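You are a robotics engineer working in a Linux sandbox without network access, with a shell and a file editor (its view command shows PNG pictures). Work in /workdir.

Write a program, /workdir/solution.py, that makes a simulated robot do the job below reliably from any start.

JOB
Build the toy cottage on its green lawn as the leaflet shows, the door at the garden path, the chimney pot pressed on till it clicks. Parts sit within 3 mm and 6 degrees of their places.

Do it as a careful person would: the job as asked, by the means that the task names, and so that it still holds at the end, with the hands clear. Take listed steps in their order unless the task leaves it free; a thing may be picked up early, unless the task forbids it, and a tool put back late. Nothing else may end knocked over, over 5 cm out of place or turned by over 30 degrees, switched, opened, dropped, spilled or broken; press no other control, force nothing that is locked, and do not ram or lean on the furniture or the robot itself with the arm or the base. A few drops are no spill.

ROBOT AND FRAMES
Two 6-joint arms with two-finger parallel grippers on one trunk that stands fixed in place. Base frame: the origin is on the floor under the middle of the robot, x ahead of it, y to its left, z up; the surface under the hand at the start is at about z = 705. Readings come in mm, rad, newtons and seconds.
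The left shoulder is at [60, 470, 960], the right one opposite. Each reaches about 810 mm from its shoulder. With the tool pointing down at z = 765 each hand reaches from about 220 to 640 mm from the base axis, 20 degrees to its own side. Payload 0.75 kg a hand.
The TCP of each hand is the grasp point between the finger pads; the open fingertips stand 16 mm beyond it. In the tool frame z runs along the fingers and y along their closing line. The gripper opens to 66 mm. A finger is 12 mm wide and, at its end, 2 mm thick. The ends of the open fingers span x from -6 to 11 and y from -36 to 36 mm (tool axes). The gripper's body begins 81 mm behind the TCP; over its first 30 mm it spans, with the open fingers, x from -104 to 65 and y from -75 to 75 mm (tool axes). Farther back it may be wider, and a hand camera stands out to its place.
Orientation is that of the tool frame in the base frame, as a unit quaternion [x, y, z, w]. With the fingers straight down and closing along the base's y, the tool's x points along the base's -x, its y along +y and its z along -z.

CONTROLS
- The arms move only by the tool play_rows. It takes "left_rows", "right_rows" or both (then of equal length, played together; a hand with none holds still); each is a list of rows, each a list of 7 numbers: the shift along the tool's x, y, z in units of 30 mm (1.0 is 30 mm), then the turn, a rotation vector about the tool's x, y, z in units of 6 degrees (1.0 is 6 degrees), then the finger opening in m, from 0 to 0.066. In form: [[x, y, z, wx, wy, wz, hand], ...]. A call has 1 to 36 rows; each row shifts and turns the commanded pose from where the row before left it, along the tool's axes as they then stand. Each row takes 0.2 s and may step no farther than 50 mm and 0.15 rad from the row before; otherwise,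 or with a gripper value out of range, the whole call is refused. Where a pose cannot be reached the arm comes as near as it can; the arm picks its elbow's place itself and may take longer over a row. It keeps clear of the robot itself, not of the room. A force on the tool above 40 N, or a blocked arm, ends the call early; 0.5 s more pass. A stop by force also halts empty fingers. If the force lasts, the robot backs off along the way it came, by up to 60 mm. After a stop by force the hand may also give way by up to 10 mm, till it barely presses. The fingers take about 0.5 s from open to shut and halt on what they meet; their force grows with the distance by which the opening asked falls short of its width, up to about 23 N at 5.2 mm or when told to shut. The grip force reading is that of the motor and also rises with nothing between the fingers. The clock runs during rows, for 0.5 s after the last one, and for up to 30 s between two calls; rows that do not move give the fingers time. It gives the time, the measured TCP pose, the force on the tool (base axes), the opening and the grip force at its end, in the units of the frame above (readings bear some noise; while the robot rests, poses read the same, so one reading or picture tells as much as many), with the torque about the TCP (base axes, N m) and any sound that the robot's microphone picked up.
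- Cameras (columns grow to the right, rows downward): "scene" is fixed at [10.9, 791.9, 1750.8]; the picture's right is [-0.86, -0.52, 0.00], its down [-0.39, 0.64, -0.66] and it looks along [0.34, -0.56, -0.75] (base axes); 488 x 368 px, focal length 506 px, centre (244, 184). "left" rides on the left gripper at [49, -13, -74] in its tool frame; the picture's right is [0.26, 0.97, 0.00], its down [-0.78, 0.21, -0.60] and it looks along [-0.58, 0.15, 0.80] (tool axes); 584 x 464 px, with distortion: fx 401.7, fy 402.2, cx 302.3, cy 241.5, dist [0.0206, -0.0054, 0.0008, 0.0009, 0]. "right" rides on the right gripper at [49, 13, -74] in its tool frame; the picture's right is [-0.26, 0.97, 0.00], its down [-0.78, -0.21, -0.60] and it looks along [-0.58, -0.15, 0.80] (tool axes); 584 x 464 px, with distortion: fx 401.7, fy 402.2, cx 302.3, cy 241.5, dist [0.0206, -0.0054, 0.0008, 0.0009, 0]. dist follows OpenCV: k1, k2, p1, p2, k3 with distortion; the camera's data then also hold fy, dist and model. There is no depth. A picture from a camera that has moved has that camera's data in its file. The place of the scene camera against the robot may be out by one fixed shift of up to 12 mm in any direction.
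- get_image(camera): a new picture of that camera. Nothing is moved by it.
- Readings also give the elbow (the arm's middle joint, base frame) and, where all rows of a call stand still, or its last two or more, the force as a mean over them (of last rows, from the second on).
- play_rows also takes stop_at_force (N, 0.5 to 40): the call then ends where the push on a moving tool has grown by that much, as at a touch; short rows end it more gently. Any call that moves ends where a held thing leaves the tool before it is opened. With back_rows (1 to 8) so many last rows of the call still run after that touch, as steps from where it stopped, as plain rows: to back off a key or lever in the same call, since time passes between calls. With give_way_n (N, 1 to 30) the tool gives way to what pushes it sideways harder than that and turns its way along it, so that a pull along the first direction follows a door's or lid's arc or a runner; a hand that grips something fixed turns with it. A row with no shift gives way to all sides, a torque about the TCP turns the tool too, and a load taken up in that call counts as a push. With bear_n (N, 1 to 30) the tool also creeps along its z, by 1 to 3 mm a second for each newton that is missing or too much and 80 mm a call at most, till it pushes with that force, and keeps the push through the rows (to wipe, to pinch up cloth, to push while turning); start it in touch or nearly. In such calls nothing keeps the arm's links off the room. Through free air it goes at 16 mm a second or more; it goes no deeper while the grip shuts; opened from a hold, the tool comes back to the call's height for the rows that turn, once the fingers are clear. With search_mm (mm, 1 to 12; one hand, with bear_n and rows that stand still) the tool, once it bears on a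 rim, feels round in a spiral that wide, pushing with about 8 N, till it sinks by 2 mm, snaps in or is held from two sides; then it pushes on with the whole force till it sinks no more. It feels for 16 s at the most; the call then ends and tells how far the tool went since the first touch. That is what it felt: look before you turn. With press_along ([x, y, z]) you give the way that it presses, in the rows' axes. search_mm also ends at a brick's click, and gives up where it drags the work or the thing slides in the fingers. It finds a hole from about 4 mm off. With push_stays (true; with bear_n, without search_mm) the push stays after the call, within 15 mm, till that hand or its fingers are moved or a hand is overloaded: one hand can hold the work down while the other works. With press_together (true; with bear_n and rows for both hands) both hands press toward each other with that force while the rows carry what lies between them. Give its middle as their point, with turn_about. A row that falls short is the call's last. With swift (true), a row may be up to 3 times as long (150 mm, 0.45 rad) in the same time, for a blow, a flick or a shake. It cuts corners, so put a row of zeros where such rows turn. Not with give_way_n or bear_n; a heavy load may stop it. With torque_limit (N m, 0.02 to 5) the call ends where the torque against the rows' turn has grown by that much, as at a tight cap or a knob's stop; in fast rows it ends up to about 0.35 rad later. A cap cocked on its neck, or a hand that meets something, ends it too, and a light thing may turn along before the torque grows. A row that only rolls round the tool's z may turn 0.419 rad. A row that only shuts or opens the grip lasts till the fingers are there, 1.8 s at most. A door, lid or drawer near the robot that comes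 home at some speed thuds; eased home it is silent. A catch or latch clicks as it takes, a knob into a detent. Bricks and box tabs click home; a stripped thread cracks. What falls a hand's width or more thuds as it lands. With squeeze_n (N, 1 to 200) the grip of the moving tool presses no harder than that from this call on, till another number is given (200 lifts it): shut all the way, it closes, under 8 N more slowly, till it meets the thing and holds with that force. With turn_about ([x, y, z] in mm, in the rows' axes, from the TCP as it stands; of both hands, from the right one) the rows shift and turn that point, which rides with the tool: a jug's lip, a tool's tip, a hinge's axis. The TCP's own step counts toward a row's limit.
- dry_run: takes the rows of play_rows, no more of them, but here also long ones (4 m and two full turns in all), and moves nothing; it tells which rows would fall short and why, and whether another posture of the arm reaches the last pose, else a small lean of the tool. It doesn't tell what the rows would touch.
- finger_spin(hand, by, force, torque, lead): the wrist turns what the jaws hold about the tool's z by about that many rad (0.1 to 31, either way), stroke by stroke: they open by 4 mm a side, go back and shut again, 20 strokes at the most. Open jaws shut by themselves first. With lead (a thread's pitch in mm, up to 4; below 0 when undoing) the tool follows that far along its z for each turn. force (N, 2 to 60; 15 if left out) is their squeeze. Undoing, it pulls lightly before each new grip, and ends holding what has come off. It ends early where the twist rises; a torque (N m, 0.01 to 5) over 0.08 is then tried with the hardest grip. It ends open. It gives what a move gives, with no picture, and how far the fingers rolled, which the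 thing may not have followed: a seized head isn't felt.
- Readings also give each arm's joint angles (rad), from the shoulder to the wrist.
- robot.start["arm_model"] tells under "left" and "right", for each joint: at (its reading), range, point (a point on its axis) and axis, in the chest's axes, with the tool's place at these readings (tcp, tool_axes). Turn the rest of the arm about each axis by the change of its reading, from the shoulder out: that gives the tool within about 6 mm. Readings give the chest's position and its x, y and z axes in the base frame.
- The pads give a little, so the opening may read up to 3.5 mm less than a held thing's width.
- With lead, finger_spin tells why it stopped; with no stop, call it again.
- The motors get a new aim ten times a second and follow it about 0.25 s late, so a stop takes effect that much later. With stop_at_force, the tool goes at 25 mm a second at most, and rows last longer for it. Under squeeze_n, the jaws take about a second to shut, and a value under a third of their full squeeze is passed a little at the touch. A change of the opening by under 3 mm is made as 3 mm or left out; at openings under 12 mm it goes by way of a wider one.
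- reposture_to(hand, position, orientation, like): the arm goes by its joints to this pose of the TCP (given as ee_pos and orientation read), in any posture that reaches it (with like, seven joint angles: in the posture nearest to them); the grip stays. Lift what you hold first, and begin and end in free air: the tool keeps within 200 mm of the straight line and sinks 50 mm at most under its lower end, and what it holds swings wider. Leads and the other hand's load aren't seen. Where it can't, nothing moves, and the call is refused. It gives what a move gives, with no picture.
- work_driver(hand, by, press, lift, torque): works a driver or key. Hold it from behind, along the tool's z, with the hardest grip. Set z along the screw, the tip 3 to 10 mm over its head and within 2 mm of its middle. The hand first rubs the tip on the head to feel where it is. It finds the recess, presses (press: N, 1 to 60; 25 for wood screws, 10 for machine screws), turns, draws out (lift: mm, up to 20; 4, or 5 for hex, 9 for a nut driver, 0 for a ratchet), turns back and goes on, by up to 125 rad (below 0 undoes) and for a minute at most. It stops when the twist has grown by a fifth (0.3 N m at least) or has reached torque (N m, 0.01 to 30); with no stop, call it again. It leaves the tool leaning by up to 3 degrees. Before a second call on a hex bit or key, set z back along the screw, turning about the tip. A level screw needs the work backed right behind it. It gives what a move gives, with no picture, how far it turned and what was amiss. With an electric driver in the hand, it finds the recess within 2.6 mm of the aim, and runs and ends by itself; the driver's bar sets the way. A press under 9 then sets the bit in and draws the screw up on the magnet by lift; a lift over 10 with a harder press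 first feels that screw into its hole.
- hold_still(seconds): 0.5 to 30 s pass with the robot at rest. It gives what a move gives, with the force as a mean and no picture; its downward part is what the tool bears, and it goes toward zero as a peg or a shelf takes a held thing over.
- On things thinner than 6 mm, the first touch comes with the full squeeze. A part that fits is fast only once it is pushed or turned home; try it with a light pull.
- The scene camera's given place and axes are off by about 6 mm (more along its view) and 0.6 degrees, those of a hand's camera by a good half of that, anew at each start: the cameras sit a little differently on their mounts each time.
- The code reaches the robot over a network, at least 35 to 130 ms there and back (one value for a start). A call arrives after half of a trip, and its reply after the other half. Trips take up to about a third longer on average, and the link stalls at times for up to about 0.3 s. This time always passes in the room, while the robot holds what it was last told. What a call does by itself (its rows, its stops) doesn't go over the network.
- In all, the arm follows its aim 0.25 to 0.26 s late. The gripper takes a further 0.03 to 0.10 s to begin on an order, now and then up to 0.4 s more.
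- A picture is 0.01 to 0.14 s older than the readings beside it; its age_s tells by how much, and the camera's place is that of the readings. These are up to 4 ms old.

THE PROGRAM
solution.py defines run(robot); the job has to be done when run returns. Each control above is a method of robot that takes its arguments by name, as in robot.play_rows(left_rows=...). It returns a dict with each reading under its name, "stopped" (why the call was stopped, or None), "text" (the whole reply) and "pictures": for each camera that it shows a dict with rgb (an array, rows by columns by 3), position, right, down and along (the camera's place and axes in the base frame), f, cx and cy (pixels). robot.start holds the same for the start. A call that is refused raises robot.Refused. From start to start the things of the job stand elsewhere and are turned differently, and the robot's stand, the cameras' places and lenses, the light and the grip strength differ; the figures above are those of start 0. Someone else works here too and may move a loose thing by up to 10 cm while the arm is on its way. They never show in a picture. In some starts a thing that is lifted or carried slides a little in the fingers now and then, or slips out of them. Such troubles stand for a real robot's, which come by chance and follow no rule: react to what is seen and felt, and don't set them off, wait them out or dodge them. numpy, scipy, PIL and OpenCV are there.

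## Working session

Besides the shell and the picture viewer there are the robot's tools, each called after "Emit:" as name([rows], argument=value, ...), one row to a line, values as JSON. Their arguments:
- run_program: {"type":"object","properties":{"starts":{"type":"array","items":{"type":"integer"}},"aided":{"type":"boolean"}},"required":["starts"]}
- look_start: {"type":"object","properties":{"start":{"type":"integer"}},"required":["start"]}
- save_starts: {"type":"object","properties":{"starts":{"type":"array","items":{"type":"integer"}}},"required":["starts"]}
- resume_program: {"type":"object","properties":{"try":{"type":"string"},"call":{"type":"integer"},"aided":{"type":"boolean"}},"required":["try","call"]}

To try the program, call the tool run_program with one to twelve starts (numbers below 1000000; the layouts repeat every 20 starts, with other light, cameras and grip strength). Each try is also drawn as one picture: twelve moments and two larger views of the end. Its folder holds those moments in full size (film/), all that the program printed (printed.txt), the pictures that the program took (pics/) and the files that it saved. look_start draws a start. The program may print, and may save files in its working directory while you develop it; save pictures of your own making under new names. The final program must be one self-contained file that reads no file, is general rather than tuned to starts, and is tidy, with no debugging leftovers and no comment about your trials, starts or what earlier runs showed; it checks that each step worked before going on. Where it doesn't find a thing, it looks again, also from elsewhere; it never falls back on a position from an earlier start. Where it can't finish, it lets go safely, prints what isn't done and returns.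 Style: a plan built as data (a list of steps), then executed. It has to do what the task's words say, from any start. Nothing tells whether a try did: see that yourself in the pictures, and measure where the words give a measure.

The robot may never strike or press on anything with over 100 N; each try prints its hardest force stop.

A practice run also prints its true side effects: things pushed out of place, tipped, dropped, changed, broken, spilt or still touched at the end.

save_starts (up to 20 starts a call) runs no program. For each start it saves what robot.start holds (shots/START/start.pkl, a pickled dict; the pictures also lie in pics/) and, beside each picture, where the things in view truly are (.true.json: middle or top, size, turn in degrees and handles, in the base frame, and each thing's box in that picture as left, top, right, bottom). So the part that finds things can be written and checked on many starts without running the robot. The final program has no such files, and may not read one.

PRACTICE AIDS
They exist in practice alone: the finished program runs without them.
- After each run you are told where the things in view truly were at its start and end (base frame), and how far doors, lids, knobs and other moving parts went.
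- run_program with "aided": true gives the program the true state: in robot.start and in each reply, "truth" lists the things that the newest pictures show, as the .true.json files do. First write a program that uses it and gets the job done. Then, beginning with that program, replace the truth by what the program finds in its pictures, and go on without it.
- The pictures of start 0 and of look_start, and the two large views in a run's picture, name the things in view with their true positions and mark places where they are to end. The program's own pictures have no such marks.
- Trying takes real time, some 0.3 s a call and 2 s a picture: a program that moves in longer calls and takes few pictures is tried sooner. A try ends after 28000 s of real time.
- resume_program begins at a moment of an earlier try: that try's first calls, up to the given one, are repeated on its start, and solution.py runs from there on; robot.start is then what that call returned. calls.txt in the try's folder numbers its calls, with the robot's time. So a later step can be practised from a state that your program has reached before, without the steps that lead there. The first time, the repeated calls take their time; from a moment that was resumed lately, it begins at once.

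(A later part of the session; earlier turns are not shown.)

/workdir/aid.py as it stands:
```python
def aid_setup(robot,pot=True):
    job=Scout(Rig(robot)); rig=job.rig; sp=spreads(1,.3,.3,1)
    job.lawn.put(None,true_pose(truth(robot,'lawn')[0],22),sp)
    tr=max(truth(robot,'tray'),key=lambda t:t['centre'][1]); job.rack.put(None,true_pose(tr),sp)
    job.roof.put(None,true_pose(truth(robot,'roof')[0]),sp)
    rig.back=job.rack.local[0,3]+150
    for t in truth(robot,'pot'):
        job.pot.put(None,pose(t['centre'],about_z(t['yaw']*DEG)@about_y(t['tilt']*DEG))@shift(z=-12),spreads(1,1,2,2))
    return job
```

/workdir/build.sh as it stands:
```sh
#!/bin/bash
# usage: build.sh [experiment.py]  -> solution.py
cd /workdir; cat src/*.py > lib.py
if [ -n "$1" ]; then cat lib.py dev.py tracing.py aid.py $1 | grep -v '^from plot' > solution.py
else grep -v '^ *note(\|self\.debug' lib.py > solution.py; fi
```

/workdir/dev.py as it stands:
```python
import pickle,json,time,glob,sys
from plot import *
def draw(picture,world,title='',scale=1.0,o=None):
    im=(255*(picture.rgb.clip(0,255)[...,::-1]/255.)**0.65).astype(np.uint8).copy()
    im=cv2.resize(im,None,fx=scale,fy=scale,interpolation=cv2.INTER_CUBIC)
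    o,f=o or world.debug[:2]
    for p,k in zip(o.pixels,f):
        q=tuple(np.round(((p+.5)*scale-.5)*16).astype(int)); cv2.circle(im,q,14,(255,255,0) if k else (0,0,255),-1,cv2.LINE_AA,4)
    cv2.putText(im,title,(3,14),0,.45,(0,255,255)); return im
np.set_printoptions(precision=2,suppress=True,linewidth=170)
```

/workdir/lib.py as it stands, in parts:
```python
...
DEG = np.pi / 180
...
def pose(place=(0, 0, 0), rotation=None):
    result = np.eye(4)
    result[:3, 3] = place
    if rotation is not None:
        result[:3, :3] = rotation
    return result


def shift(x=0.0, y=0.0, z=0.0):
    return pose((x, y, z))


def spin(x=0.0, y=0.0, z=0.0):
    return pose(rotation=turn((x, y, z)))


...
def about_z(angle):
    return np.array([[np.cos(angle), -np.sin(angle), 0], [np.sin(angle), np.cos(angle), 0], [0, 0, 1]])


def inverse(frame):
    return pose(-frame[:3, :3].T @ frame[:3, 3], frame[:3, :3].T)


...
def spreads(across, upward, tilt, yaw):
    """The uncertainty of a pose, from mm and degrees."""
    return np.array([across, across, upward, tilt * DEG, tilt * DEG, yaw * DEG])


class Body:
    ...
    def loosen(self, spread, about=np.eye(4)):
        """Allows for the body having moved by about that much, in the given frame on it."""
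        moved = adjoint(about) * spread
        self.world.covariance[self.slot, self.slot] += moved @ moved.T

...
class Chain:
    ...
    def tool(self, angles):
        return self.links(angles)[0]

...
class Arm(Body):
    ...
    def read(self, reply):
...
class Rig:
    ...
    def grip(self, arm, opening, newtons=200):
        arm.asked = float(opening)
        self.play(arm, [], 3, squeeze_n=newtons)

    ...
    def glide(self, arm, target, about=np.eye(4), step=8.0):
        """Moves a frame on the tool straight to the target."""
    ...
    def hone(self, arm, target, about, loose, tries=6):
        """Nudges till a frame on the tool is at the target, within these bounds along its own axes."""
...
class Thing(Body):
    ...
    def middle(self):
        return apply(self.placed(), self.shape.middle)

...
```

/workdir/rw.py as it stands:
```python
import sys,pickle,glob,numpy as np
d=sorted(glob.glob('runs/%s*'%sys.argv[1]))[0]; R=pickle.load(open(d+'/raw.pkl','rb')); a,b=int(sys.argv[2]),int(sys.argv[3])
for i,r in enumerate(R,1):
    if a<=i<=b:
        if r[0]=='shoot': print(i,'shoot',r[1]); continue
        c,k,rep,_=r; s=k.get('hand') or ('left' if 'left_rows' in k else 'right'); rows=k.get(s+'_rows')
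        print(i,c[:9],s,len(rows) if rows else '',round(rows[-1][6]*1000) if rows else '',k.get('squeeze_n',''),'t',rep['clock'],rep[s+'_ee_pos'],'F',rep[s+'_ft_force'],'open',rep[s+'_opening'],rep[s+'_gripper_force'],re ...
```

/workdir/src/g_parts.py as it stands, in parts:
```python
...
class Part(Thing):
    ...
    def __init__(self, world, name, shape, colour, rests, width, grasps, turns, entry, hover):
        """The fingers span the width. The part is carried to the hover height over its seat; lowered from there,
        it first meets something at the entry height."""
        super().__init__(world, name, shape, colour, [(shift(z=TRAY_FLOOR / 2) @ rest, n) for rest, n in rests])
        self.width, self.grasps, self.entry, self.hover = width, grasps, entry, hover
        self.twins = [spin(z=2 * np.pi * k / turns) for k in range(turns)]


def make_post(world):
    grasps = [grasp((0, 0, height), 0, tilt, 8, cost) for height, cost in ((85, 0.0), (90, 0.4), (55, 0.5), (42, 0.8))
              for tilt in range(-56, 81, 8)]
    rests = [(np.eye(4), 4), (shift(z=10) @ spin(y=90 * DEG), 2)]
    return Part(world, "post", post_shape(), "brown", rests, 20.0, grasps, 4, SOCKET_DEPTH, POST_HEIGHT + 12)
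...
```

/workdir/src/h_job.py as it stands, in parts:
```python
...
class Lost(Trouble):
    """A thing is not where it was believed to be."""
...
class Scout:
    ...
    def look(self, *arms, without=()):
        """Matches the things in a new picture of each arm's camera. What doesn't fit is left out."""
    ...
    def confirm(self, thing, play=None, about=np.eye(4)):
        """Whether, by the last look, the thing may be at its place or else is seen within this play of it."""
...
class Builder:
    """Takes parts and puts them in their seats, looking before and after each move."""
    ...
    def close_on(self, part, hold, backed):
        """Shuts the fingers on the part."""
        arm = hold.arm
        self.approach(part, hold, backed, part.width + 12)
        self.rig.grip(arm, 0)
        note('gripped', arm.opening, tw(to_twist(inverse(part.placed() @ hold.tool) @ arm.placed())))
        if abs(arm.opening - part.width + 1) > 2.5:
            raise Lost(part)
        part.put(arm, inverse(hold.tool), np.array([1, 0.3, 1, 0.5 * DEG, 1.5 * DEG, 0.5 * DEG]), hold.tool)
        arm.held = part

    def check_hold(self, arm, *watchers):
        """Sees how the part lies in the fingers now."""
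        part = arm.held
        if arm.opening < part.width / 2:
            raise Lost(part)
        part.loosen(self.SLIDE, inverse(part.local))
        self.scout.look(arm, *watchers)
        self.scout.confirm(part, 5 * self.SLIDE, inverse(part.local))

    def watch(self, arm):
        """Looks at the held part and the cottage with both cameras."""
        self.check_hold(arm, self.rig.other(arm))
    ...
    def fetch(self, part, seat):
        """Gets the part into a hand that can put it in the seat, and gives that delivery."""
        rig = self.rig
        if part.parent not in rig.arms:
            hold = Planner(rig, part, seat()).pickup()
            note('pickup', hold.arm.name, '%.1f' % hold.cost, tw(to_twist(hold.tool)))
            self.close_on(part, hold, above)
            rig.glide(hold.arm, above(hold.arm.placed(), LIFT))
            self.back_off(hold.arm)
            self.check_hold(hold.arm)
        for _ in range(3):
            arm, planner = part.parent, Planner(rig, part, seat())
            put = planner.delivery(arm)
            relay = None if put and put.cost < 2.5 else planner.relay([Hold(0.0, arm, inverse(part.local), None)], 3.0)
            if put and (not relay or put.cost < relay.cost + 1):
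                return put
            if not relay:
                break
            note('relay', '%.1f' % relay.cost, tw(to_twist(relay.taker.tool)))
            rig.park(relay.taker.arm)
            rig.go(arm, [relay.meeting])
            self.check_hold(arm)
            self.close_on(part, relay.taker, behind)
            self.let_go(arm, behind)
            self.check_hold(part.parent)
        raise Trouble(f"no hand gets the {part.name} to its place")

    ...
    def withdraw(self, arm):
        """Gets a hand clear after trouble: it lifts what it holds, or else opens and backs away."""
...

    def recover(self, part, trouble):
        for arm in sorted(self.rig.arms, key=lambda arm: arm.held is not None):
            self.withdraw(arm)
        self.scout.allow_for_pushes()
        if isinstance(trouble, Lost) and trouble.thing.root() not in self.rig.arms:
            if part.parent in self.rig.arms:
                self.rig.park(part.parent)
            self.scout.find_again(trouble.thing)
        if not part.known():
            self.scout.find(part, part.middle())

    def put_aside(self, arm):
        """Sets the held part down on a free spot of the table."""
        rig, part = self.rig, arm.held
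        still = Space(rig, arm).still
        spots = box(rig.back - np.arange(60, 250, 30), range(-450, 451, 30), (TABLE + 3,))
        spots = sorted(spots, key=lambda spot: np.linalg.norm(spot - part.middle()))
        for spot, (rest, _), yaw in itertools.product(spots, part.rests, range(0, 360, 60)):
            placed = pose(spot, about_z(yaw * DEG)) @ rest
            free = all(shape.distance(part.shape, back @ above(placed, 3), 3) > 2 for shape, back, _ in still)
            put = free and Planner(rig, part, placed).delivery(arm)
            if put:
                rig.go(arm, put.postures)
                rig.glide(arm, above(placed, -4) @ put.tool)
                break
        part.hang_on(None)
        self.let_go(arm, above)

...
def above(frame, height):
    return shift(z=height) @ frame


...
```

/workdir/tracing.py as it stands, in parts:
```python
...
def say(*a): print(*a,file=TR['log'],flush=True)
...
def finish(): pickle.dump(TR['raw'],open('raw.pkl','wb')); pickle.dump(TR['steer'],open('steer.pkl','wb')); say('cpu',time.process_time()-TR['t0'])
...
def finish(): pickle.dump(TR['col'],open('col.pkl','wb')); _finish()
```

```bash
cd /workdir && grep -h '^gripped' runs/02[5-9]*/trace.txt runs/03*/trace.txt | awk '{print $2}' | sort -n | uniq -c | tr -s ' \n' ' '; echo; python3 - <<'E'
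def sub(f,a,b):
    s=open(f).read(); assert s.count(a)==1,(f,a,s.count(a)); open(f,'w').write(s.replace(a,b))
f='src/g_parts.py'
sub(f,'''        self.twins = [spin(z=2 * np.pi * k / turns) for k in range(turns)]
''','''        self.twins = [spin(z=2 * np.pi * k / turns) for k in range(turns)]
        self.origin = None

    def fills(self, opening):
        """Whether fingers that have shut to this opening hold the part by its width."""
        return -3.5 < opening - self.width < 2.5
''')
f='src/h_job.py'
sub(f,'''        if abs(arm.opening - part.width + 1) > 2.5:
            raise Lost(part)
''','''        if not part.fills(arm.opening):
            raise Lost(part)
''')
sub(f,'''        if arm.opening < part.width / 2:
            raise Lost(part)
        part.loosen(self.SLIDE, inverse(part.local))
        self.scout.look(arm, *watchers)
        self.scout.confirm(part, 5 * self.SLIDE, inverse(part.local))
''','''        part.loosen(self.SLIDE, inverse(part.local))
        self.scout.look(arm, *watchers)
        self.scout.confirm(part, 5 * self.SLIDE, inverse(part.local))
        if not part.fills(arm.opening):
            raise Lost(part)
''')
sub(f,'''            self.close_on(part, hold, above)
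''','''            self.close_on(part, hold, above)
            part.origin = part.placed()
''')
sub(f,'''            if arm.opening < part.width / 2:
                arm.held = None''','''            if arm.opening < 1.0:
                arm.held = None''')
sub(f,'''    def recover(self, part, trouble):
        for arm in sorted(self.rig.arms, key=lambda arm: arm.held is not None):
            self.withdraw(arm)
''','''    def recover(self, part, trouble):
        """Gets the hands clear, sets down what has slipped to a poor hold, and finds what is lost."""
        for arm in sorted(self.rig.arms, key=lambda arm: arm.held is not None):
            self.withdraw(arm)
            if arm.held and not part.fills(arm.opening):
                self.put_aside(arm)
''')
sub(f,'''        """Sets the held part down on a free spot of the table."""''','''        """Sets the held part down where it lay, or else on a free spot of the table."""''')
sub(f,'''        for spot, (rest, _), yaw in itertools.product(spots, part.rests, range(0, 360, 60)):
            placed = pose(spot, about_z(yaw * DEG)) @ rest
''','''        for placed in [part.origin] + [pose(spot, about_z(yaw * DEG)) @ rest for spot in spots
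                                       for rest, _ in part.rests for yaw in range(0, 360, 60)]:
''')
E
cat > ex14.py <<'E'
_close=Builder.close_on
ONCE=[1]
def close_on(self,part,hold,backed):
    _close(self,part,hold,backed)
    if part.name=='roof' and ONCE:
        ONCE.pop(); arm=hold.arm; rig=self.rig
        rig.grip(arm,40); t=above(arm.placed(),19 if hold.tool[2,3]<69 else 18.5); rig.glide(arm,t); rig.hone(arm,t,np.eye(4),spreads(.7,.7,1,1),4); rig.grip(arm,0); say('PEG',arm.opening)
Builder.close_on=close_on
_run=run
def run(robot):
  try: _run(robot)
  except Exception:
    import traceback; say(traceback.format_exc()); print('CRASH')
  finally: finish()
E
./build.sh ex14.py && python3 -c "import solution"; rm -f trace.txt
```

```text
 5 3.7 77 3.8 69 3.9 30 4.0 6 4.1 4 16.7 4 16.8 5 16.9 4 17.0 6 17.1 5 17.2 3 17.3 1 17.4 1 17.5 1 17.8 2 17.9 5 18.0 1 18.1 3 18.9 19 19.0 34 19.1 102 19.2 10 19.3 6 19.4 8 27.4 16 27.5 17 27.6 3 27.7 
```

Emit:
run_program(starts=[108,31], aided=true)

```text
start 108: the program ran to its end; ended at 525 s after 515 calls; force stops 0; side effects: none; picture: runs/031_start108/film.png
truly, at the start (base frame, mm): cottage lawn middle [484.0, 81.0, 716.0], turned -7.0 degrees; grooved corner post middle [407.0, 285.0, 760.0], turned -90.0 degrees; grooved corner post middle [459.0, 285.0, 760.0], turned -90.0 degrees; grooved corner post middle [511.0, 285.0, 760.0], turned -90.0 degrees; grooved corner post middle [563.0, 285.0, 760.0], turned -90.0 degrees; cottage blue window panel middle [512.0, 425.0, 748.0], turned -90.0 degrees; cottage short side panel middle [404.0, 425.0, 748.0], turned -90.0 degrees; cottage short side panel middle [566.0, 425.0, 748.0], turned -90.0 degrees; cottage yellow door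 panel middle [458.0, 425.0, 748.0], turned -90.0 degrees; cottage roof middle [488.0, -182.0, 752.0], turned -71.0 degrees; chimney pot middle [393.0, -326.0, 720.0], turned 128.0 degrees; wooden play tray middle [485.0, 380.0, 716.0], turned -90.0 degrees; top grey drawer middle [474.0, 536.0, 567.0], slid to 0.0 (shut 0.0, open 296.0); wooden play tray middle [470.0, -208.0, 712.0], turned -85.0 degrees
truly, at the end (base frame, mm): cottage lawn middle [484.0, 81.0, 716.0], turned -7.0 degrees; cottage roof middle [484.0, 81.0, 843.0], turned -7.0 degrees; chimney pot middle [484.0, 81.0, 888.0], turned -167.0 degrees; wooden play tray middle [485.0, 380.0, 716.0], turned -90.0 degrees; wooden play tray middle [470.0, -208.0, 712.0], turned -85.0 degrees; glockenspiel mallet middle [612.0, -520.0, 713.0], turned -90.0 degrees; middle birch drawer middle [481.0, -328.0, 591.0], slid to 0.0 (shut 0.0, open 304.0)
truly, parts that move: top grey drawer slides from 0 (shut) to 296 (open) mm: 0 at the start, 0 to 0 on the way, 0 at the end; left birch drawer slides from 0 (shut) to 304 (open) mm: 0 at the start, 0 to 0 on the way, 0 at the end; middle birch drawer slides from 0 (shut) to 304 (open) mm: 0 at the start, 0 to 0 on the way, 0 at the end
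roof: the roof is not where it was
The cottage is built.

start 31: the program ran to its end; ended at 618 s after 531 calls; force stops 0; side effects: none; picture: runs/031_start31/film.png
truly, at the start (base frame, mm): cottage lawn middle [314.0, -53.0, 716.0], turned -100.0 degrees; grooved corner post middle [260.0, 173.0, 760.0], turned -91.0 degrees; grooved corner post middle [312.0, 171.0, 760.0], turned -91.0 degrees; grooved corner post middle [364.0, 170.0, 760.0], turned -91.0 degrees; grooved corner post middle [416.0, 169.0, 760.0], turned -91.0 degrees; cottage blue window panel middle [368.0, 310.0, 748.0], turned -91.0 degrees; cottage short side panel middle [260.0, 313.0, 748.0], turned -91.0 degrees; cottage short side panel middle [422.0, 309.0, 748.0], turned -91.0 degrees; cottage yellow door panel middle [314.0, 311.0, 748.0], turned -91.0 degrees; cottage roof middle [281.0, -311.0, 752.0], turned -96.0 degrees; chimney pot middle [332.0, -442.0, 720.0], turned 17.0 degrees; wooden play tray middle [340.0, 266.0, 716.0], turned -91.0 degrees; leaflet middle [657.0, 143.0, 838.0], turned -83.0 degrees; blue stacking ring middle [535.0, -220.0, 714.0], turned -90.0 degrees; green stacking ring middle [615.0, -165.0, 714.0], turned -90.0 degrees; wooden play tray middle [322.0, -345.0, 712.0], turned -88.0 degrees
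truly, at the end (base frame, mm): cottage lawn middle [314.0, -53.0, 716.0], turned -100.0 degrees; grooved corner post middle [265.0, -100.0, 761.0], turned -9.0 degrees; grooved corner post middle [283.0, 8.0, 760.0], turned -99.0 degrees; cottage yellow door panel middle [275.0, -46.0, 764.0], turned -100.0 degrees; cottage roof middle [315.0, -52.0, 843.0], turned -99.0 degrees; chimney pot middle [315.0, -52.0, 888.0], turned -34.0 degrees; wooden play tray middle [321.0, -345.0, 712.0], turned -88.0 degrees; wooden play tray middle [340.0, 266.0, 716.0], turned -91.0 degrees; green hexagon block middle [558.0, -449.0, 724.0], turned -39.0 degrees; blue cylinder block middle [558.0, -343.0, 724.0], turned -73.0 degrees; yellow triangle block middle [585.0, -393.0, 724.0], turned -56.0 degrees; red cube block middle [580.0, -290.0, 721.0], turned -90.0 degrees; blue stacking ring middle [535.0, -220.0, 714.0], turned -90.0 degrees; glockenspiel mallet middle [462.0, -620.0, 713.0], turned -90.0 degrees; toy glockenspiel middle [550.0, -620.0, 718.0], turned -90.0 degrees; shape sorter lid middle [713.0, -365.0, 794.0], turned to -0.0 degrees (shut 0.0, open 115.0)
truly, parts that move: shape sorter lid turns from 0 (shut) to 115 (open) degrees: -0 at the start, -0 to -0 on the way, -0 at the end
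roof: the roof is not where it was
The cottage is built.
```

```bash
cd /workdir && for d in runs/031*; do echo "## $d"; grep -A16 '^PEG' $d/trace.txt | cut -c1-150; grep thud $d/trace.txt; done; n=$(grep -A1 '^PEG' runs/031_start108/trace.txt | tail -1 | sed 's/.*call \([0-9]*\).*/\1/'); python3 rw.py 031_start108 $((n-2)) $((n+10))
```

```text
## runs/031_start108
PEG 4.5
  match d136 call 403 right lawn 0.80/47 post 0.86/7 yellow panel 1.00/3 roof 0.40/168 finger 0.97/35 finger 1.00/53
  match d137 call 403 right roof 0.97/137
moved roof Match(share=np.float64(0.3985071631189031), count=np.float64(168.0009231645754)) Match(share=np.float64(0.9748357765560487), count=np.float
TROUBLE the roof is not where it was
  match d138 call 411 right lawn 0.99/82 post 1.00/18 post 0.97/28 yellow panel 0.85/33 white panel 0.75/3 finger 0.97/68 finger 1.00/72
  match d139 call 411 right roof 0.99/138 finger 0.97/68 finger 1.00/72
   spot roof 0.74 [ 493. -181.  752.] [-0. -0.  1.] 109 0.99/138
  match d140 call 413 right lawn 0.92/68 post 0.86/6 yellow panel 0.63/19 finger 0.99/68 finger 1.00/72
  match d141 call 413 right roof 1.00/171 finger 0.99/68 finger 1.00/72
   spot roof 0.73 [ 493. -181.  752.] [-0. -0.  1.] 109 1.00/171
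pickup right 2.8 [  0.    10.24  69.57  98.86 -98.86  44.01]
  match d142 call 416 right lawn 0.74/48 post 0.75/4 roof 1.00/177 finger 1.00/78 finger 1.00/81
  match d143 call 421 right lawn 0.77/24 roof 0.98/213 finger 1.00/78 finger 1.00/81
gripped 27.5 [ 0.14  0.36  0.84  0.21  0.05 -0.31]
  match d144 call 425 right lawn 0.71/34 roof 0.99/230 finger 0.74/64 finger 0.97/61
put right 0.4 [  0.02  -9.4   69.01 -98.76 -99.19 -44.05]
## runs/031_start31
PEG 27.5
  match d161 call 410 right post 1.00/28 roof 0.12/112 finger 0.87/30 finger 1.00/52
  match d162 call 410 right post 1.00/30 finger 0.87/30 finger 1.00/52
  match d163 call 410 right roof 1.00/113
moved roof Match(share=np.float64(0.11523617199363312), count=np.float64(112.81180010663891)) Match(share=np.float64(0.995607766182194), count=np.floa
TROUBLE the roof is not where it was
  match d164 call 418 right lawn 1.00/22 post 1.00/16 post 1.00/5 white panel 1.00/7 finger 0.53/72 finger 1.00/73
  match d165 call 418 right roof 0.99/142 finger 0.53/72 finger 1.00/73
   spot roof 0.74 [ 284. -313.  751.] [-0. -0.  1.] 84 0.99/142
  match d166 call 421 right lawn 0.72/7 finger 0.26/72 finger 1.00/73
  match d167 call 421 right lawn 0.72/7 finger 1.00/73
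  match d168 call 421 right roof 1.00/190 finger 0.26/72 finger 1.00/73
   spot roof 0.74 [ 285. -313.  751.] [-0.01 -0.    1.  ] 84 1.00/190
pickup right 0.2 [  4.2   0.   72.    0.  180.    0. ]
  match d169 call 427 right lawn 0.85/43 post 1.00/29 post 0.97/33 white panel 1.00/9 roof 0.99/156 finger 1.00/82 finger 1.00/86
  match d170 call 430 right lawn 0.75/36 post 1.00/16 post 1.00/19 white panel 1.00/8 roof 0.99/176 finger 1.00/82 finger 1.00/86
gripped 27.5 [ 1.39  1.03 -0.95 -0.27  0.06  0.43]
401 play_rows right 3 0 200 t 403.4 [483.9, -186.6, 797.6] F [1.9, 3.9, -1.5] open 4.5 33.0  
402 play_rows right 8 0  t 405.5 [482.3, -186.5, 842.1] F [2.4, 3.0, -10.3] open 4.5 33.2  
403 shoot right
404 play_rows right 3 0 200 t 406.9 [482.4, -186.4, 842.6] F [2.8, 3.6, -10.6] open 4.5 33.1  
405 reposture right    t 407.7 [483.0, -186.0, 845.9] F [2.0, 0.7, -8.9] open 4.5 33.1  
406 play_rows right 6 0  t 409.4 [482.9, -185.0, 811.0] F [-5.4, -3.8, 3.9] open 4.5 33.0  
407 play_rows right 3 38 200 t 410.8 [484.0, -183.9, 812.5] F [-1.7, -1.3, 3.2] open 37.8 0.0  
408 play_rows right 8 38  t 412.9 [482.3, -180.4, 857.3] F [2.8, 4.3, -6.9] open 37.8 0.1  
409 reposture right    t 414.9 [493.9, -180.9, 1029.1] F [0.9, 0.5, -7.5] open 37.8 0.1  
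410 play_rows right 3 66 200 t 416.3 [494.7, -181.3, 1032.5] F [-0.7, 1.0, -6.6] open 65.6 0.0  
411 shoot right
412 reposture right    t 417.8 [495.3, -179.1, 927.5] F [0.9, 1.2, 5.9] open 65.6 0.1  
413 shoot right
```

```bash
cd /workdir && cat > ex15.py <<'E'
_attempt=Builder.attempt
SEEN=[]
def attempt(self,part,base,local,insert):
    s=self.scout
    if part not in SEEN:
        SEEN.append(part); n=len(SEEN)
        def bump(t,x,y,a):
            m=pose(t.middle()); t.local=shift(x,y)@m@spin(z=a*DEG)@inverse(m)@t.local; say('BUMP',t.name,x,y,a)
        if n==3: bump(s.lawn,35,-45,12)
        if n==4: bump(s.rack,12,10,3)
        if n==5: bump(s.rack,-30,40,8)
        if n==7: bump(s.lawn,-9,8,-4)
        if n==9: bump(s.roof,-20,-60,25); bump(s.lawn,-30,-30,-10)
        if n==10: bump(s.lawn,15,20,5)
    return _attempt(self,part,base,local,insert)
Builder.attempt=attempt
_run=run
def run(robot):
  try: _run(robot)
  except Exception:
    import traceback; say(traceback.format_exc()); print('CRASH')
  finally: finish()
E
./build.sh ex15.py && python3 -c "import solution"; rm -f trace.txt
```

```text
(no output)
```

Emit:
run_program(starts=[110,111,112], aided=true)

```text
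start 110: the program ran to its end; ended at 486 s after 452 calls; force stops 0; side effects: none; picture: runs/032_start110/film.png
truly, at the start (base frame, mm): cottage lawn middle [439.0, 127.0, 716.0], turned -158.0 degrees; grooved corner post middle [362.0, 322.0, 760.0], turned -89.0 degrees; grooved corner post middle [414.0, 323.0, 760.0], turned -89.0 degrees; grooved corner post middle [466.0, 324.0, 760.0], turned -89.0 degrees; grooved corner post middle [518.0, 325.0, 760.0], turned -89.0 degrees; cottage blue window panel middle [465.0, 464.0, 748.0], turned -89.0 degrees; cottage short side panel middle [357.0, 462.0, 748.0], turned -89.0 degrees; cottage short side panel middle [519.0, 465.0, 748.0], turned -89.0 degrees; cottage yellow door panel middle [411.0, 463.0, 748.0], turned -89.0 degrees; cottage roof middle [452.0, -139.0, 752.0], turned 54.0 degrees; chimney pot middle [442.0, -289.0, 720.0], turned -90.0 degrees; wooden play tray middle [438.0, 419.0, 716.0], turned -89.0 degrees; wooden play tray middle [455.0, -166.0, 712.0], turned -90.0 degrees; leaflet middle [741.0, 293.0, 838.0], turned -106.0 degrees; blue stacking ring middle [635.0, -70.0, 714.0], turned -90.0 degrees
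truly, at the end (base frame, mm): cottage lawn middle [439.0, 127.0, 716.0], turned -158.0 degrees; grooved corner post middle [404.0, 69.0, 760.0], turned -158.0 degrees; grooved corner post middle [506.0, 111.0, 760.0], turned -68.0 degrees; grooved corner post middle [373.0, 143.0, 760.0], turned -68.0 degrees; grooved corner post middle [475.0, 185.0, 760.0], turned -68.0 degrees; cottage blue window panel middle [454.0, 89.0, 765.0], turned -158.0 degrees; cottage short side panel middle [389.0, 106.0, 765.0], turned -68.0 degrees; cottage short side panel middle [490.0, 147.0, 765.0], turned -68.0 degrees; cottage yellow door panel middle [424.0, 164.0, 765.0], turned -158.0 degrees; cottage roof middle [453.0, -139.0, 752.0], turned -125.0 degrees; chimney pot middle [440.0, -289.0, 720.0], turned -168.0 degrees; wooden play tray middle [440.0, 419.0, 716.0], turned -89.0 degrees; glockenspiel mallet middle [562.0, -470.0, 713.0], turned -90.0 degrees; wooden play tray middle [455.0, -166.0, 712.0], turned -90.0 degrees; toy glockenspiel middle [650.0, -470.0, 718.0], turned -90.0 degrees; green hexagon block middle [658.0, -299.0, 724.0], turned -39.0 degrees
truly, parts that move: left birch drawer slides from 0 (shut) to 304 (open) mm: 0 at the start, 0 to 0 on the way, 0 at the end
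post: the lawn is not where it was
post: the post is not where it was
blue panel: the blue panel is not where it was
roof: the roof is not where it was
roof: the lawn is not where it was
roof: no hand gets the roof to its place
roof: no hand gets the roof to its place
roof: no hand gets the roof to its place
roof: no hand gets the roof to its place
roof: no hand gets the roof to its place
Gave up: no hand gets the roof to its place.
Not done: set the roof on; find the chimney pot; set the pot on the chimney; press the pot on till it clicks; check the cottage

start 111: the program ran to its end; ended at 623 s after 606 calls; force stops 4, the hardest at 52 N; side effects: cottage roof is still touched; picture: runs/032_start111/film.png
truly, at the start (base frame, mm): cottage lawn middle [314.0, -53.0, 716.0], turned -100.0 degrees; grooved corner post middle [260.0, 173.0, 760.0], turned -91.0 degrees; grooved corner post middle [312.0, 171.0, 760.0], turned -91.0 degrees; grooved corner post middle [364.0, 170.0, 760.0], turned -91.0 degrees; grooved corner post middle [416.0, 169.0, 760.0], turned -91.0 degrees; cottage blue window panel middle [368.0, 310.0, 748.0], turned -91.0 degrees; cottage short side panel middle [260.0, 313.0, 748.0], turned -91.0 degrees; cottage short side panel middle [422.0, 309.0, 748.0], turned -91.0 degrees; cottage yellow door panel middle [314.0, 311.0, 748.0], turned -91.0 degrees; cottage roof middle [281.0, -311.0, 752.0], turned -96.0 degrees; chimney pot middle [332.0, -442.0, 720.0], turned 17.0 degrees; wooden play tray middle [340.0, 266.0, 716.0], turned -91.0 degrees; blue stacking ring middle [535.0, -220.0, 714.0], turned -90.0 degrees; wooden play tray middle [322.0, -345.0, 712.0], turned -88.0 degrees; leaflet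 middle [657.0, 143.0, 838.0], turned -83.0 degrees; green stacking ring middle [615.0, -165.0, 714.0], turned -90.0 degrees
truly, at the end (base frame, mm): cottage lawn middle [314.0, -52.0, 716.0], turned -100.0 degrees; grooved corner post middle [344.0, -114.0, 760.0], turned -10.0 degrees; grooved corner post middle [266.0, -100.0, 760.0], turned -10.0 degrees; grooved corner post middle [284.0, 9.0, 760.0], turned 170.0 degrees; grooved corner post middle [363.0, -5.0, 760.0], turned -100.0 degrees; cottage blue window panel middle [354.0, -59.0, 765.0], turned -100.0 degrees; cottage short side panel middle [305.0, -107.0, 765.0], turned 170.0 degrees; cottage short side panel middle [324.0, 2.0, 765.0], turned 170.0 degrees; cottage yellow door panel middle [275.0, -45.0, 765.0], turned -100.0 degrees; cottage roof middle [329.0, -402.0, 983.0], turned 180.0 degrees; chimney pot middle [331.0, -440.0, 721.0], turned 95.0 degrees; wooden play tray middle [322.0, -345.0, 712.0], turned -88.0 degrees; wooden play tray middle [340.0, 266.0, 716.0], turned -91.0 degrees; green hexagon block middle [558.0, -449.0, 724.0], turned -39.0 degrees; blue cylinder block middle [558.0, -343.0, 724.0], turned -73.0 degrees; yellow triangle block middle [585.0, -393.0, 724.0], turned -56.0 degrees
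truly, parts that move: shape sorter lid turns from 0 (shut) to 115 (open) degrees: -0 at the start, -0 to -0 on the way, -0 at the end
post: the lawn is not where it was
post: the post is not where it was
blue panel: the blue panel is not where it was
roof: the roof is not where it was
roof: the roof is caught
roof: the roof is caught
roof: the roof is caught
roof: the right arm was stopped: stopped in row 2 (right hand): the force on the tool passed its limit at 41 N (the readings are from after the stop); the commanded pose is now the measured one
roof: the right arm was stopped: stopped in row 2 (right hand): the force on the tool passed its limit at 41 N (the readings are from after the stop); the commanded pose is now the measured one
roof: the right arm was stopped: stopped in row 3 (right hand): the force on the tool passed its limit at 42 N (the readings are from after the stop); the commanded pose is now the measured one
Gave up: the right arm was stopped: stopped in row 3 (right hand): the force on the tool passed its limit at 42 N (the readings are from after the stop); the commanded pose is now the measured one.
Not done: set the roof on; find the chimney pot; set the pot on the chimney; press the pot on till it clicks; check the cottage

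start 112: the program ran to its end; ended at 494 s after 456 calls; force stops 0; side effects: none; picture: runs/032_start112/film.png
truly, at the start (base frame, mm): cottage lawn middle [473.0, 45.0, 716.0], turned 77.0 degrees; grooved corner post middle [407.0, 285.0, 760.0], turned -90.0 degrees; grooved corner post middle [459.0, 285.0, 760.0], turned -90.0 degrees; grooved corner post middle [511.0, 285.0, 760.0], turned -90.0 degrees; grooved corner post middle [563.0, 285.0, 760.0], turned -90.0 degrees; cottage blue window panel middle [512.0, 425.0, 748.0], turned -90.0 degrees; cottage short side panel middle [404.0, 425.0, 748.0], turned -90.0 degrees; cottage short side panel middle [566.0, 425.0, 748.0], turned -90.0 degrees; cottage yellow door panel middle [458.0, 425.0, 748.0], turned -90.0 degrees; cottage roof middle [519.0, -215.0, 752.0], turned -100.0 degrees; chimney pot middle [388.0, -162.0, 720.0], turned -144.0 degrees; wooden play tray middle [485.0, 380.0, 716.0], turned -90.0 degrees; wooden play tray middle [485.0, -245.0, 712.0], turned -92.0 degrees; top grey drawer middle [474.0, 536.0, 567.0], slid to 0.0 (shut 0.0, open 296.0); left birch drawer middle [481.0, 94.0, 591.0], slid to 0.0 (shut 0.0, open 304.0); blue stacking ring middle [685.0, -120.0, 714.0], turned -90.0 degrees
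truly, at the end (base frame, mm): cottage lawn middle [473.0, 45.0, 716.0], turned 77.0 degrees; grooved corner post middle [499.0, -18.0, 760.0], turned 167.0 degrees; grooved corner post middle [421.0, 0.0, 760.0], turned -103.0 degrees; grooved corner post middle [524.0, 89.0, 760.0], turned 167.0 degrees; grooved corner post middle [446.0, 107.0, 760.0], turned -103.0 degrees; cottage blue window panel middle [434.0, 53.0, 765.0], turned -103.0 degrees; cottage short side panel middle [461.0, -9.0, 765.0], turned 167.0 degrees; cottage short side panel middle [485.0, 98.0, 765.0], turned 167.0 degrees; cottage yellow door panel middle [511.0, 35.0, 765.0], turned -103.0 degrees; cottage roof middle [521.0, -216.0, 752.0], turned -100.0 degrees; chimney pot middle [387.0, -161.0, 720.0], turned 138.0 degrees; wooden play tray middle [485.0, 380.0, 716.0], turned -90.0 degrees; wooden play tray middle [485.0, -245.0, 712.0], turned -92.0 degrees; glockenspiel mallet middle [612.0, -520.0, 713.0], turned -90.0 degrees; middle birch drawer middle [481.0, -328.0, 591.0], slid to 0.0 (shut 0.0, open 304.0)
truly, parts that move: top grey drawer slides from 0 (shut) to 296 (open) mm: 0 at the start, 0 to 0 on the way, 0 at the end; left birch drawer slides from 0 (shut) to 304 (open) mm: 0 at the start, 0 to 0 on the way, 0 at the end; middle birch drawer slides from 0 (shut) to 304 (open) mm: 0 at the start, 0 to 0 on the way, 0 at the end; middle grey drawer slides from 0 (shut) to 296 (open) mm: 0 at the start, 0 to 0 on the way, 0 at the end
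post: the lawn is not where it was
post: the post is not where it was
blue panel: the blue panel is not where it was
roof: the roof is not where it was
roof: the lawn is not where it was
roof: the roof is caught
roof: no hand gets the roof to its place
roof: no hand gets the roof to its place
roof: no hand gets the roof to its place
roof: no hand gets the roof to its place
Gave up: no hand gets the roof to its place.
Not done: set the roof on; find the chimney pot; set the pot on the chimney; press the pot on till it clicks; check the cottage
```

```bash
cd /workdir; for d in runs/032*; do echo "## $d"; sed -n '/===== set the roof/,$p' $d/trace.txt | grep -v '^feel\|REFUSED' | sed 's/ finger [^ ]*//g; s/ panel / /g' | cut -c1-165 | sed -n '11,42p'; done
```

```text
## runs/032_start110
  match d172 call 410 right roof 0.99/112
   spot roof 0.72 [ 450. -138.  753.] [0.   0.01 1.  ] 54 0.99/112
  match d173 call 412 right lawn 0.00/12
  match d174 call 412 right
  match d175 call 412 right roof 1.00/169
   spot roof 0.72 [ 450. -138.  753.] [0. 0. 1.] 54 1.00/169
pickup right 2.3 [  -0.     -9.65   70.96 -104.09 -104.09  -37.89]
  match d176 call 415 right roof 1.00/195
  match d177 call 420 right roof 0.99/214
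gripped 27.6 [-2.44  0.25 -2.82 -0.36 -0.59 -0.25]
  match d178 call 427 right roof 0.98/206
put right 0.6 [   0.02   12.28   71.35  104.16 -104.28   37.12]
vantage [ 0.27  0.43  1.76  0.7   1.15 -1.81]
  match d179 call 434 right roof 0.98/206
  match d180 call 435 left lawn 0.06/70 post 0.00/11 post 0.00/27 post 0.00/51 post 0.00/58 white 0.33/3 yellow 0.03/39 white 0.00/4 roof 0.86/179
  match d181 call 435 left white 0.33/3 white 0.00/5 roof 0.86/179
  match d182 call 435 right 
  match d183 call 435 left lawn 0.04/69 post 0.00/5 post 0.04/26 post 0.26/53 post 0.00/57 yellow 0.05/40 white 0.00/4
  match d184 call 435 left lawn 0.05/70 post 0.00/9 post 0.00/29 post 0.18/54 post 0.02/59 yellow 0.03/39 white 0.20/4
  match d185 call 435 right 
TROUBLE the lawn is not where it was
  match d186 call 439 left
  match d187 call 439 left lawn 0.99/161 post 1.00/16 post 0.87/22 post 0.90/19 post 0.85/23 white 0.81/30 yellow 0.72/39 blue 0.95/42 white 1.00/25
   spot lawn 0.54 [438. 130. 716.] [-0. -0.  1.] -157 0.92/382
  match d188 call 441 left
  match d189 call 441 left lawn 1.00/210 post 0.35/21 post 0.73/39 post 0.75/39 post 0.81/31 white 0.77/34 yellow 0.70/56 blue 0.77/48 white 0.76/36
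   spot lawn 0.47 [439. 131. 716.] [-0. -0.  1.] -157 0.84/518
TROUBLE no hand gets the roof to its place
TROUBLE no hand gets the roof to its place
TROUBLE no hand gets the roof to its place
TROUBLE no hand gets the roof to its place
TROUBLE no hand gets the roof to its place
## runs/032_start111
  match d235 call 421 right roof 0.99/128
   spot roof 0.74 [ 289. -309.  753.] [-0. -0.  1.] 83 0.99/128
  match d236 call 423 right lawn 0.00/23
  match d237 call 423 right
  match d238 call 423 right roof 1.00/189
   spot roof 0.74 [ 288. -308.  752.] [-0.01 -0.    1.  ] 83 1.00/189
pickup right 0.1 [  4.2   0.   72.    0.  180.    0. ]
  match d239 call 426 right lawn 0.00/25 post 0.00/48 post 0.00/10 white 0.00/8 blue 0.00/2 roof 0.99/148
  match d240 call 426 right blue 0.00/2 roof 0.99/148
  match d241 call 428 right lawn 0.00/18 post 0.00/38 roof 0.98/166
  match d242 call 428 right roof 0.98/166
gripped 27.6 [ 0.54 -0.03 -0.26  0.08  0.14 -0.18]
  match d243 call 432 right lawn 0.00/13 post 0.00/35 post 0.00/8 white 0.00/2 roof 0.98/180
  match d244 call 432 right white 0.00/2 roof 0.98/180
put right 0.1 [  -3.51   -0.03   72.58 -179.87   -0.17   -0.27]
vantage None
  match d245 call 437 right roof 0.98/179
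  match d246 call 438 left
  match d247 call 438 right 
  match d248 call 438 left 
  match d249 call 438 left 
  match d250 call 438 right 
  match d251 call 440 right roof 0.97/179
  match d252 call 441 left
  match d253 call 441 right 
  match d254 call 441 left 
  match d255 call 441 left 
  match d256 call 441 right 
align 0 [2.   0.4  5.55 0.25 0.52 0.31]
  match d257 call 443 right roof 0.98/179
  match d258 call 444 left
  match d259 call 444 right 
## runs/032_start112
  match d182 call 387 right roof 0.99/135
   spot roof 0.74 [ 523. -219.  752.] [0. 0. 1.] 79 0.99/135
  match d183 call 389 right lawn 0.00/36 post 0.00/11 post 0.00/3
  match d184 call 389 right post 0.00/3
  match d185 call 389 right roof 1.00/190
   spot roof 0.75 [ 522. -219.  751.] [0. 0. 1.] 79 1.00/190
pickup right 0.6 [ -7.9    0.    69.43 176.07  -0.    37.42]
  match d186 call 392 right roof 1.00/177
  match d187 call 394 right roof 0.99/190
gripped 27.7 [ 0.11  0.49  0.03 -0.2  -0.03 -0.11]
  match d188 call 398 right roof 0.99/200
put right 0.2 [ -9.07  -0.07  69.03 176.13   0.03  37.04]
vantage [ 0.4   0.75  1.15  0.67  1.2  -2.4 ]
  match d189 call 405 right roof 0.98/200
  match d190 call 406 left lawn 0.08/56 post 0.00/7 post 0.00/10 post 0.19/31 post 0.04/50 white 0.14/28 roof 0.71/148
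  match d191 call 406 left post 0.00/5 roof 0.71/148
  match d192 call 406 right 
  match d193 call 406 left lawn 0.05/48 post 0.00/5 post 0.00/10 post 0.15/51 post 0.21/56 white 0.11/27
  match d194 call 406 left lawn 0.05/49 post 0.00/5 post 0.00/10 post 0.16/53 post 0.23/56 white 0.10/29
  match d195 call 406 right 
TROUBLE the lawn is not where it was
  match d196 call 410 left
  match d197 call 410 left lawn 0.99/162 post 0.87/21 post 0.91/18 post 0.82/22 post 0.88/22 white 1.00/27 yellow 0.71/37 blue 0.98/42 white 1.00/28
   spot lawn 0.55 [477.  45. 716.] [-0.  0.  1.] 77 0.93/383
  match d198 call 412 left
  match d199 call 412 left lawn 1.00/219 post 0.78/38 post 0.63/37 post 0.70/33 post 0.71/40 white 0.80/33 yellow 0.75/55 blue 0.83/46 white 0.93/42
   spot lawn 0.50 [477.  44. 716.] [-0.  0.  1.] 76 0.86/547
put right 1.5 [ -9.04  -0.07  69.1  176.14   0.04  37.07]
vantage [ 1.2   0.4   1.78 -0.79  0.71  1.71]
  match d200 call 418 right roof 0.99/194
  match d201 call 419 left lawn 0.72/32 post 0.94/54 post 0.62/8 post 0.98/52 blue 0.97/31 roof 0.81/190
  match d202 call 421 right roof 0.98/194
```

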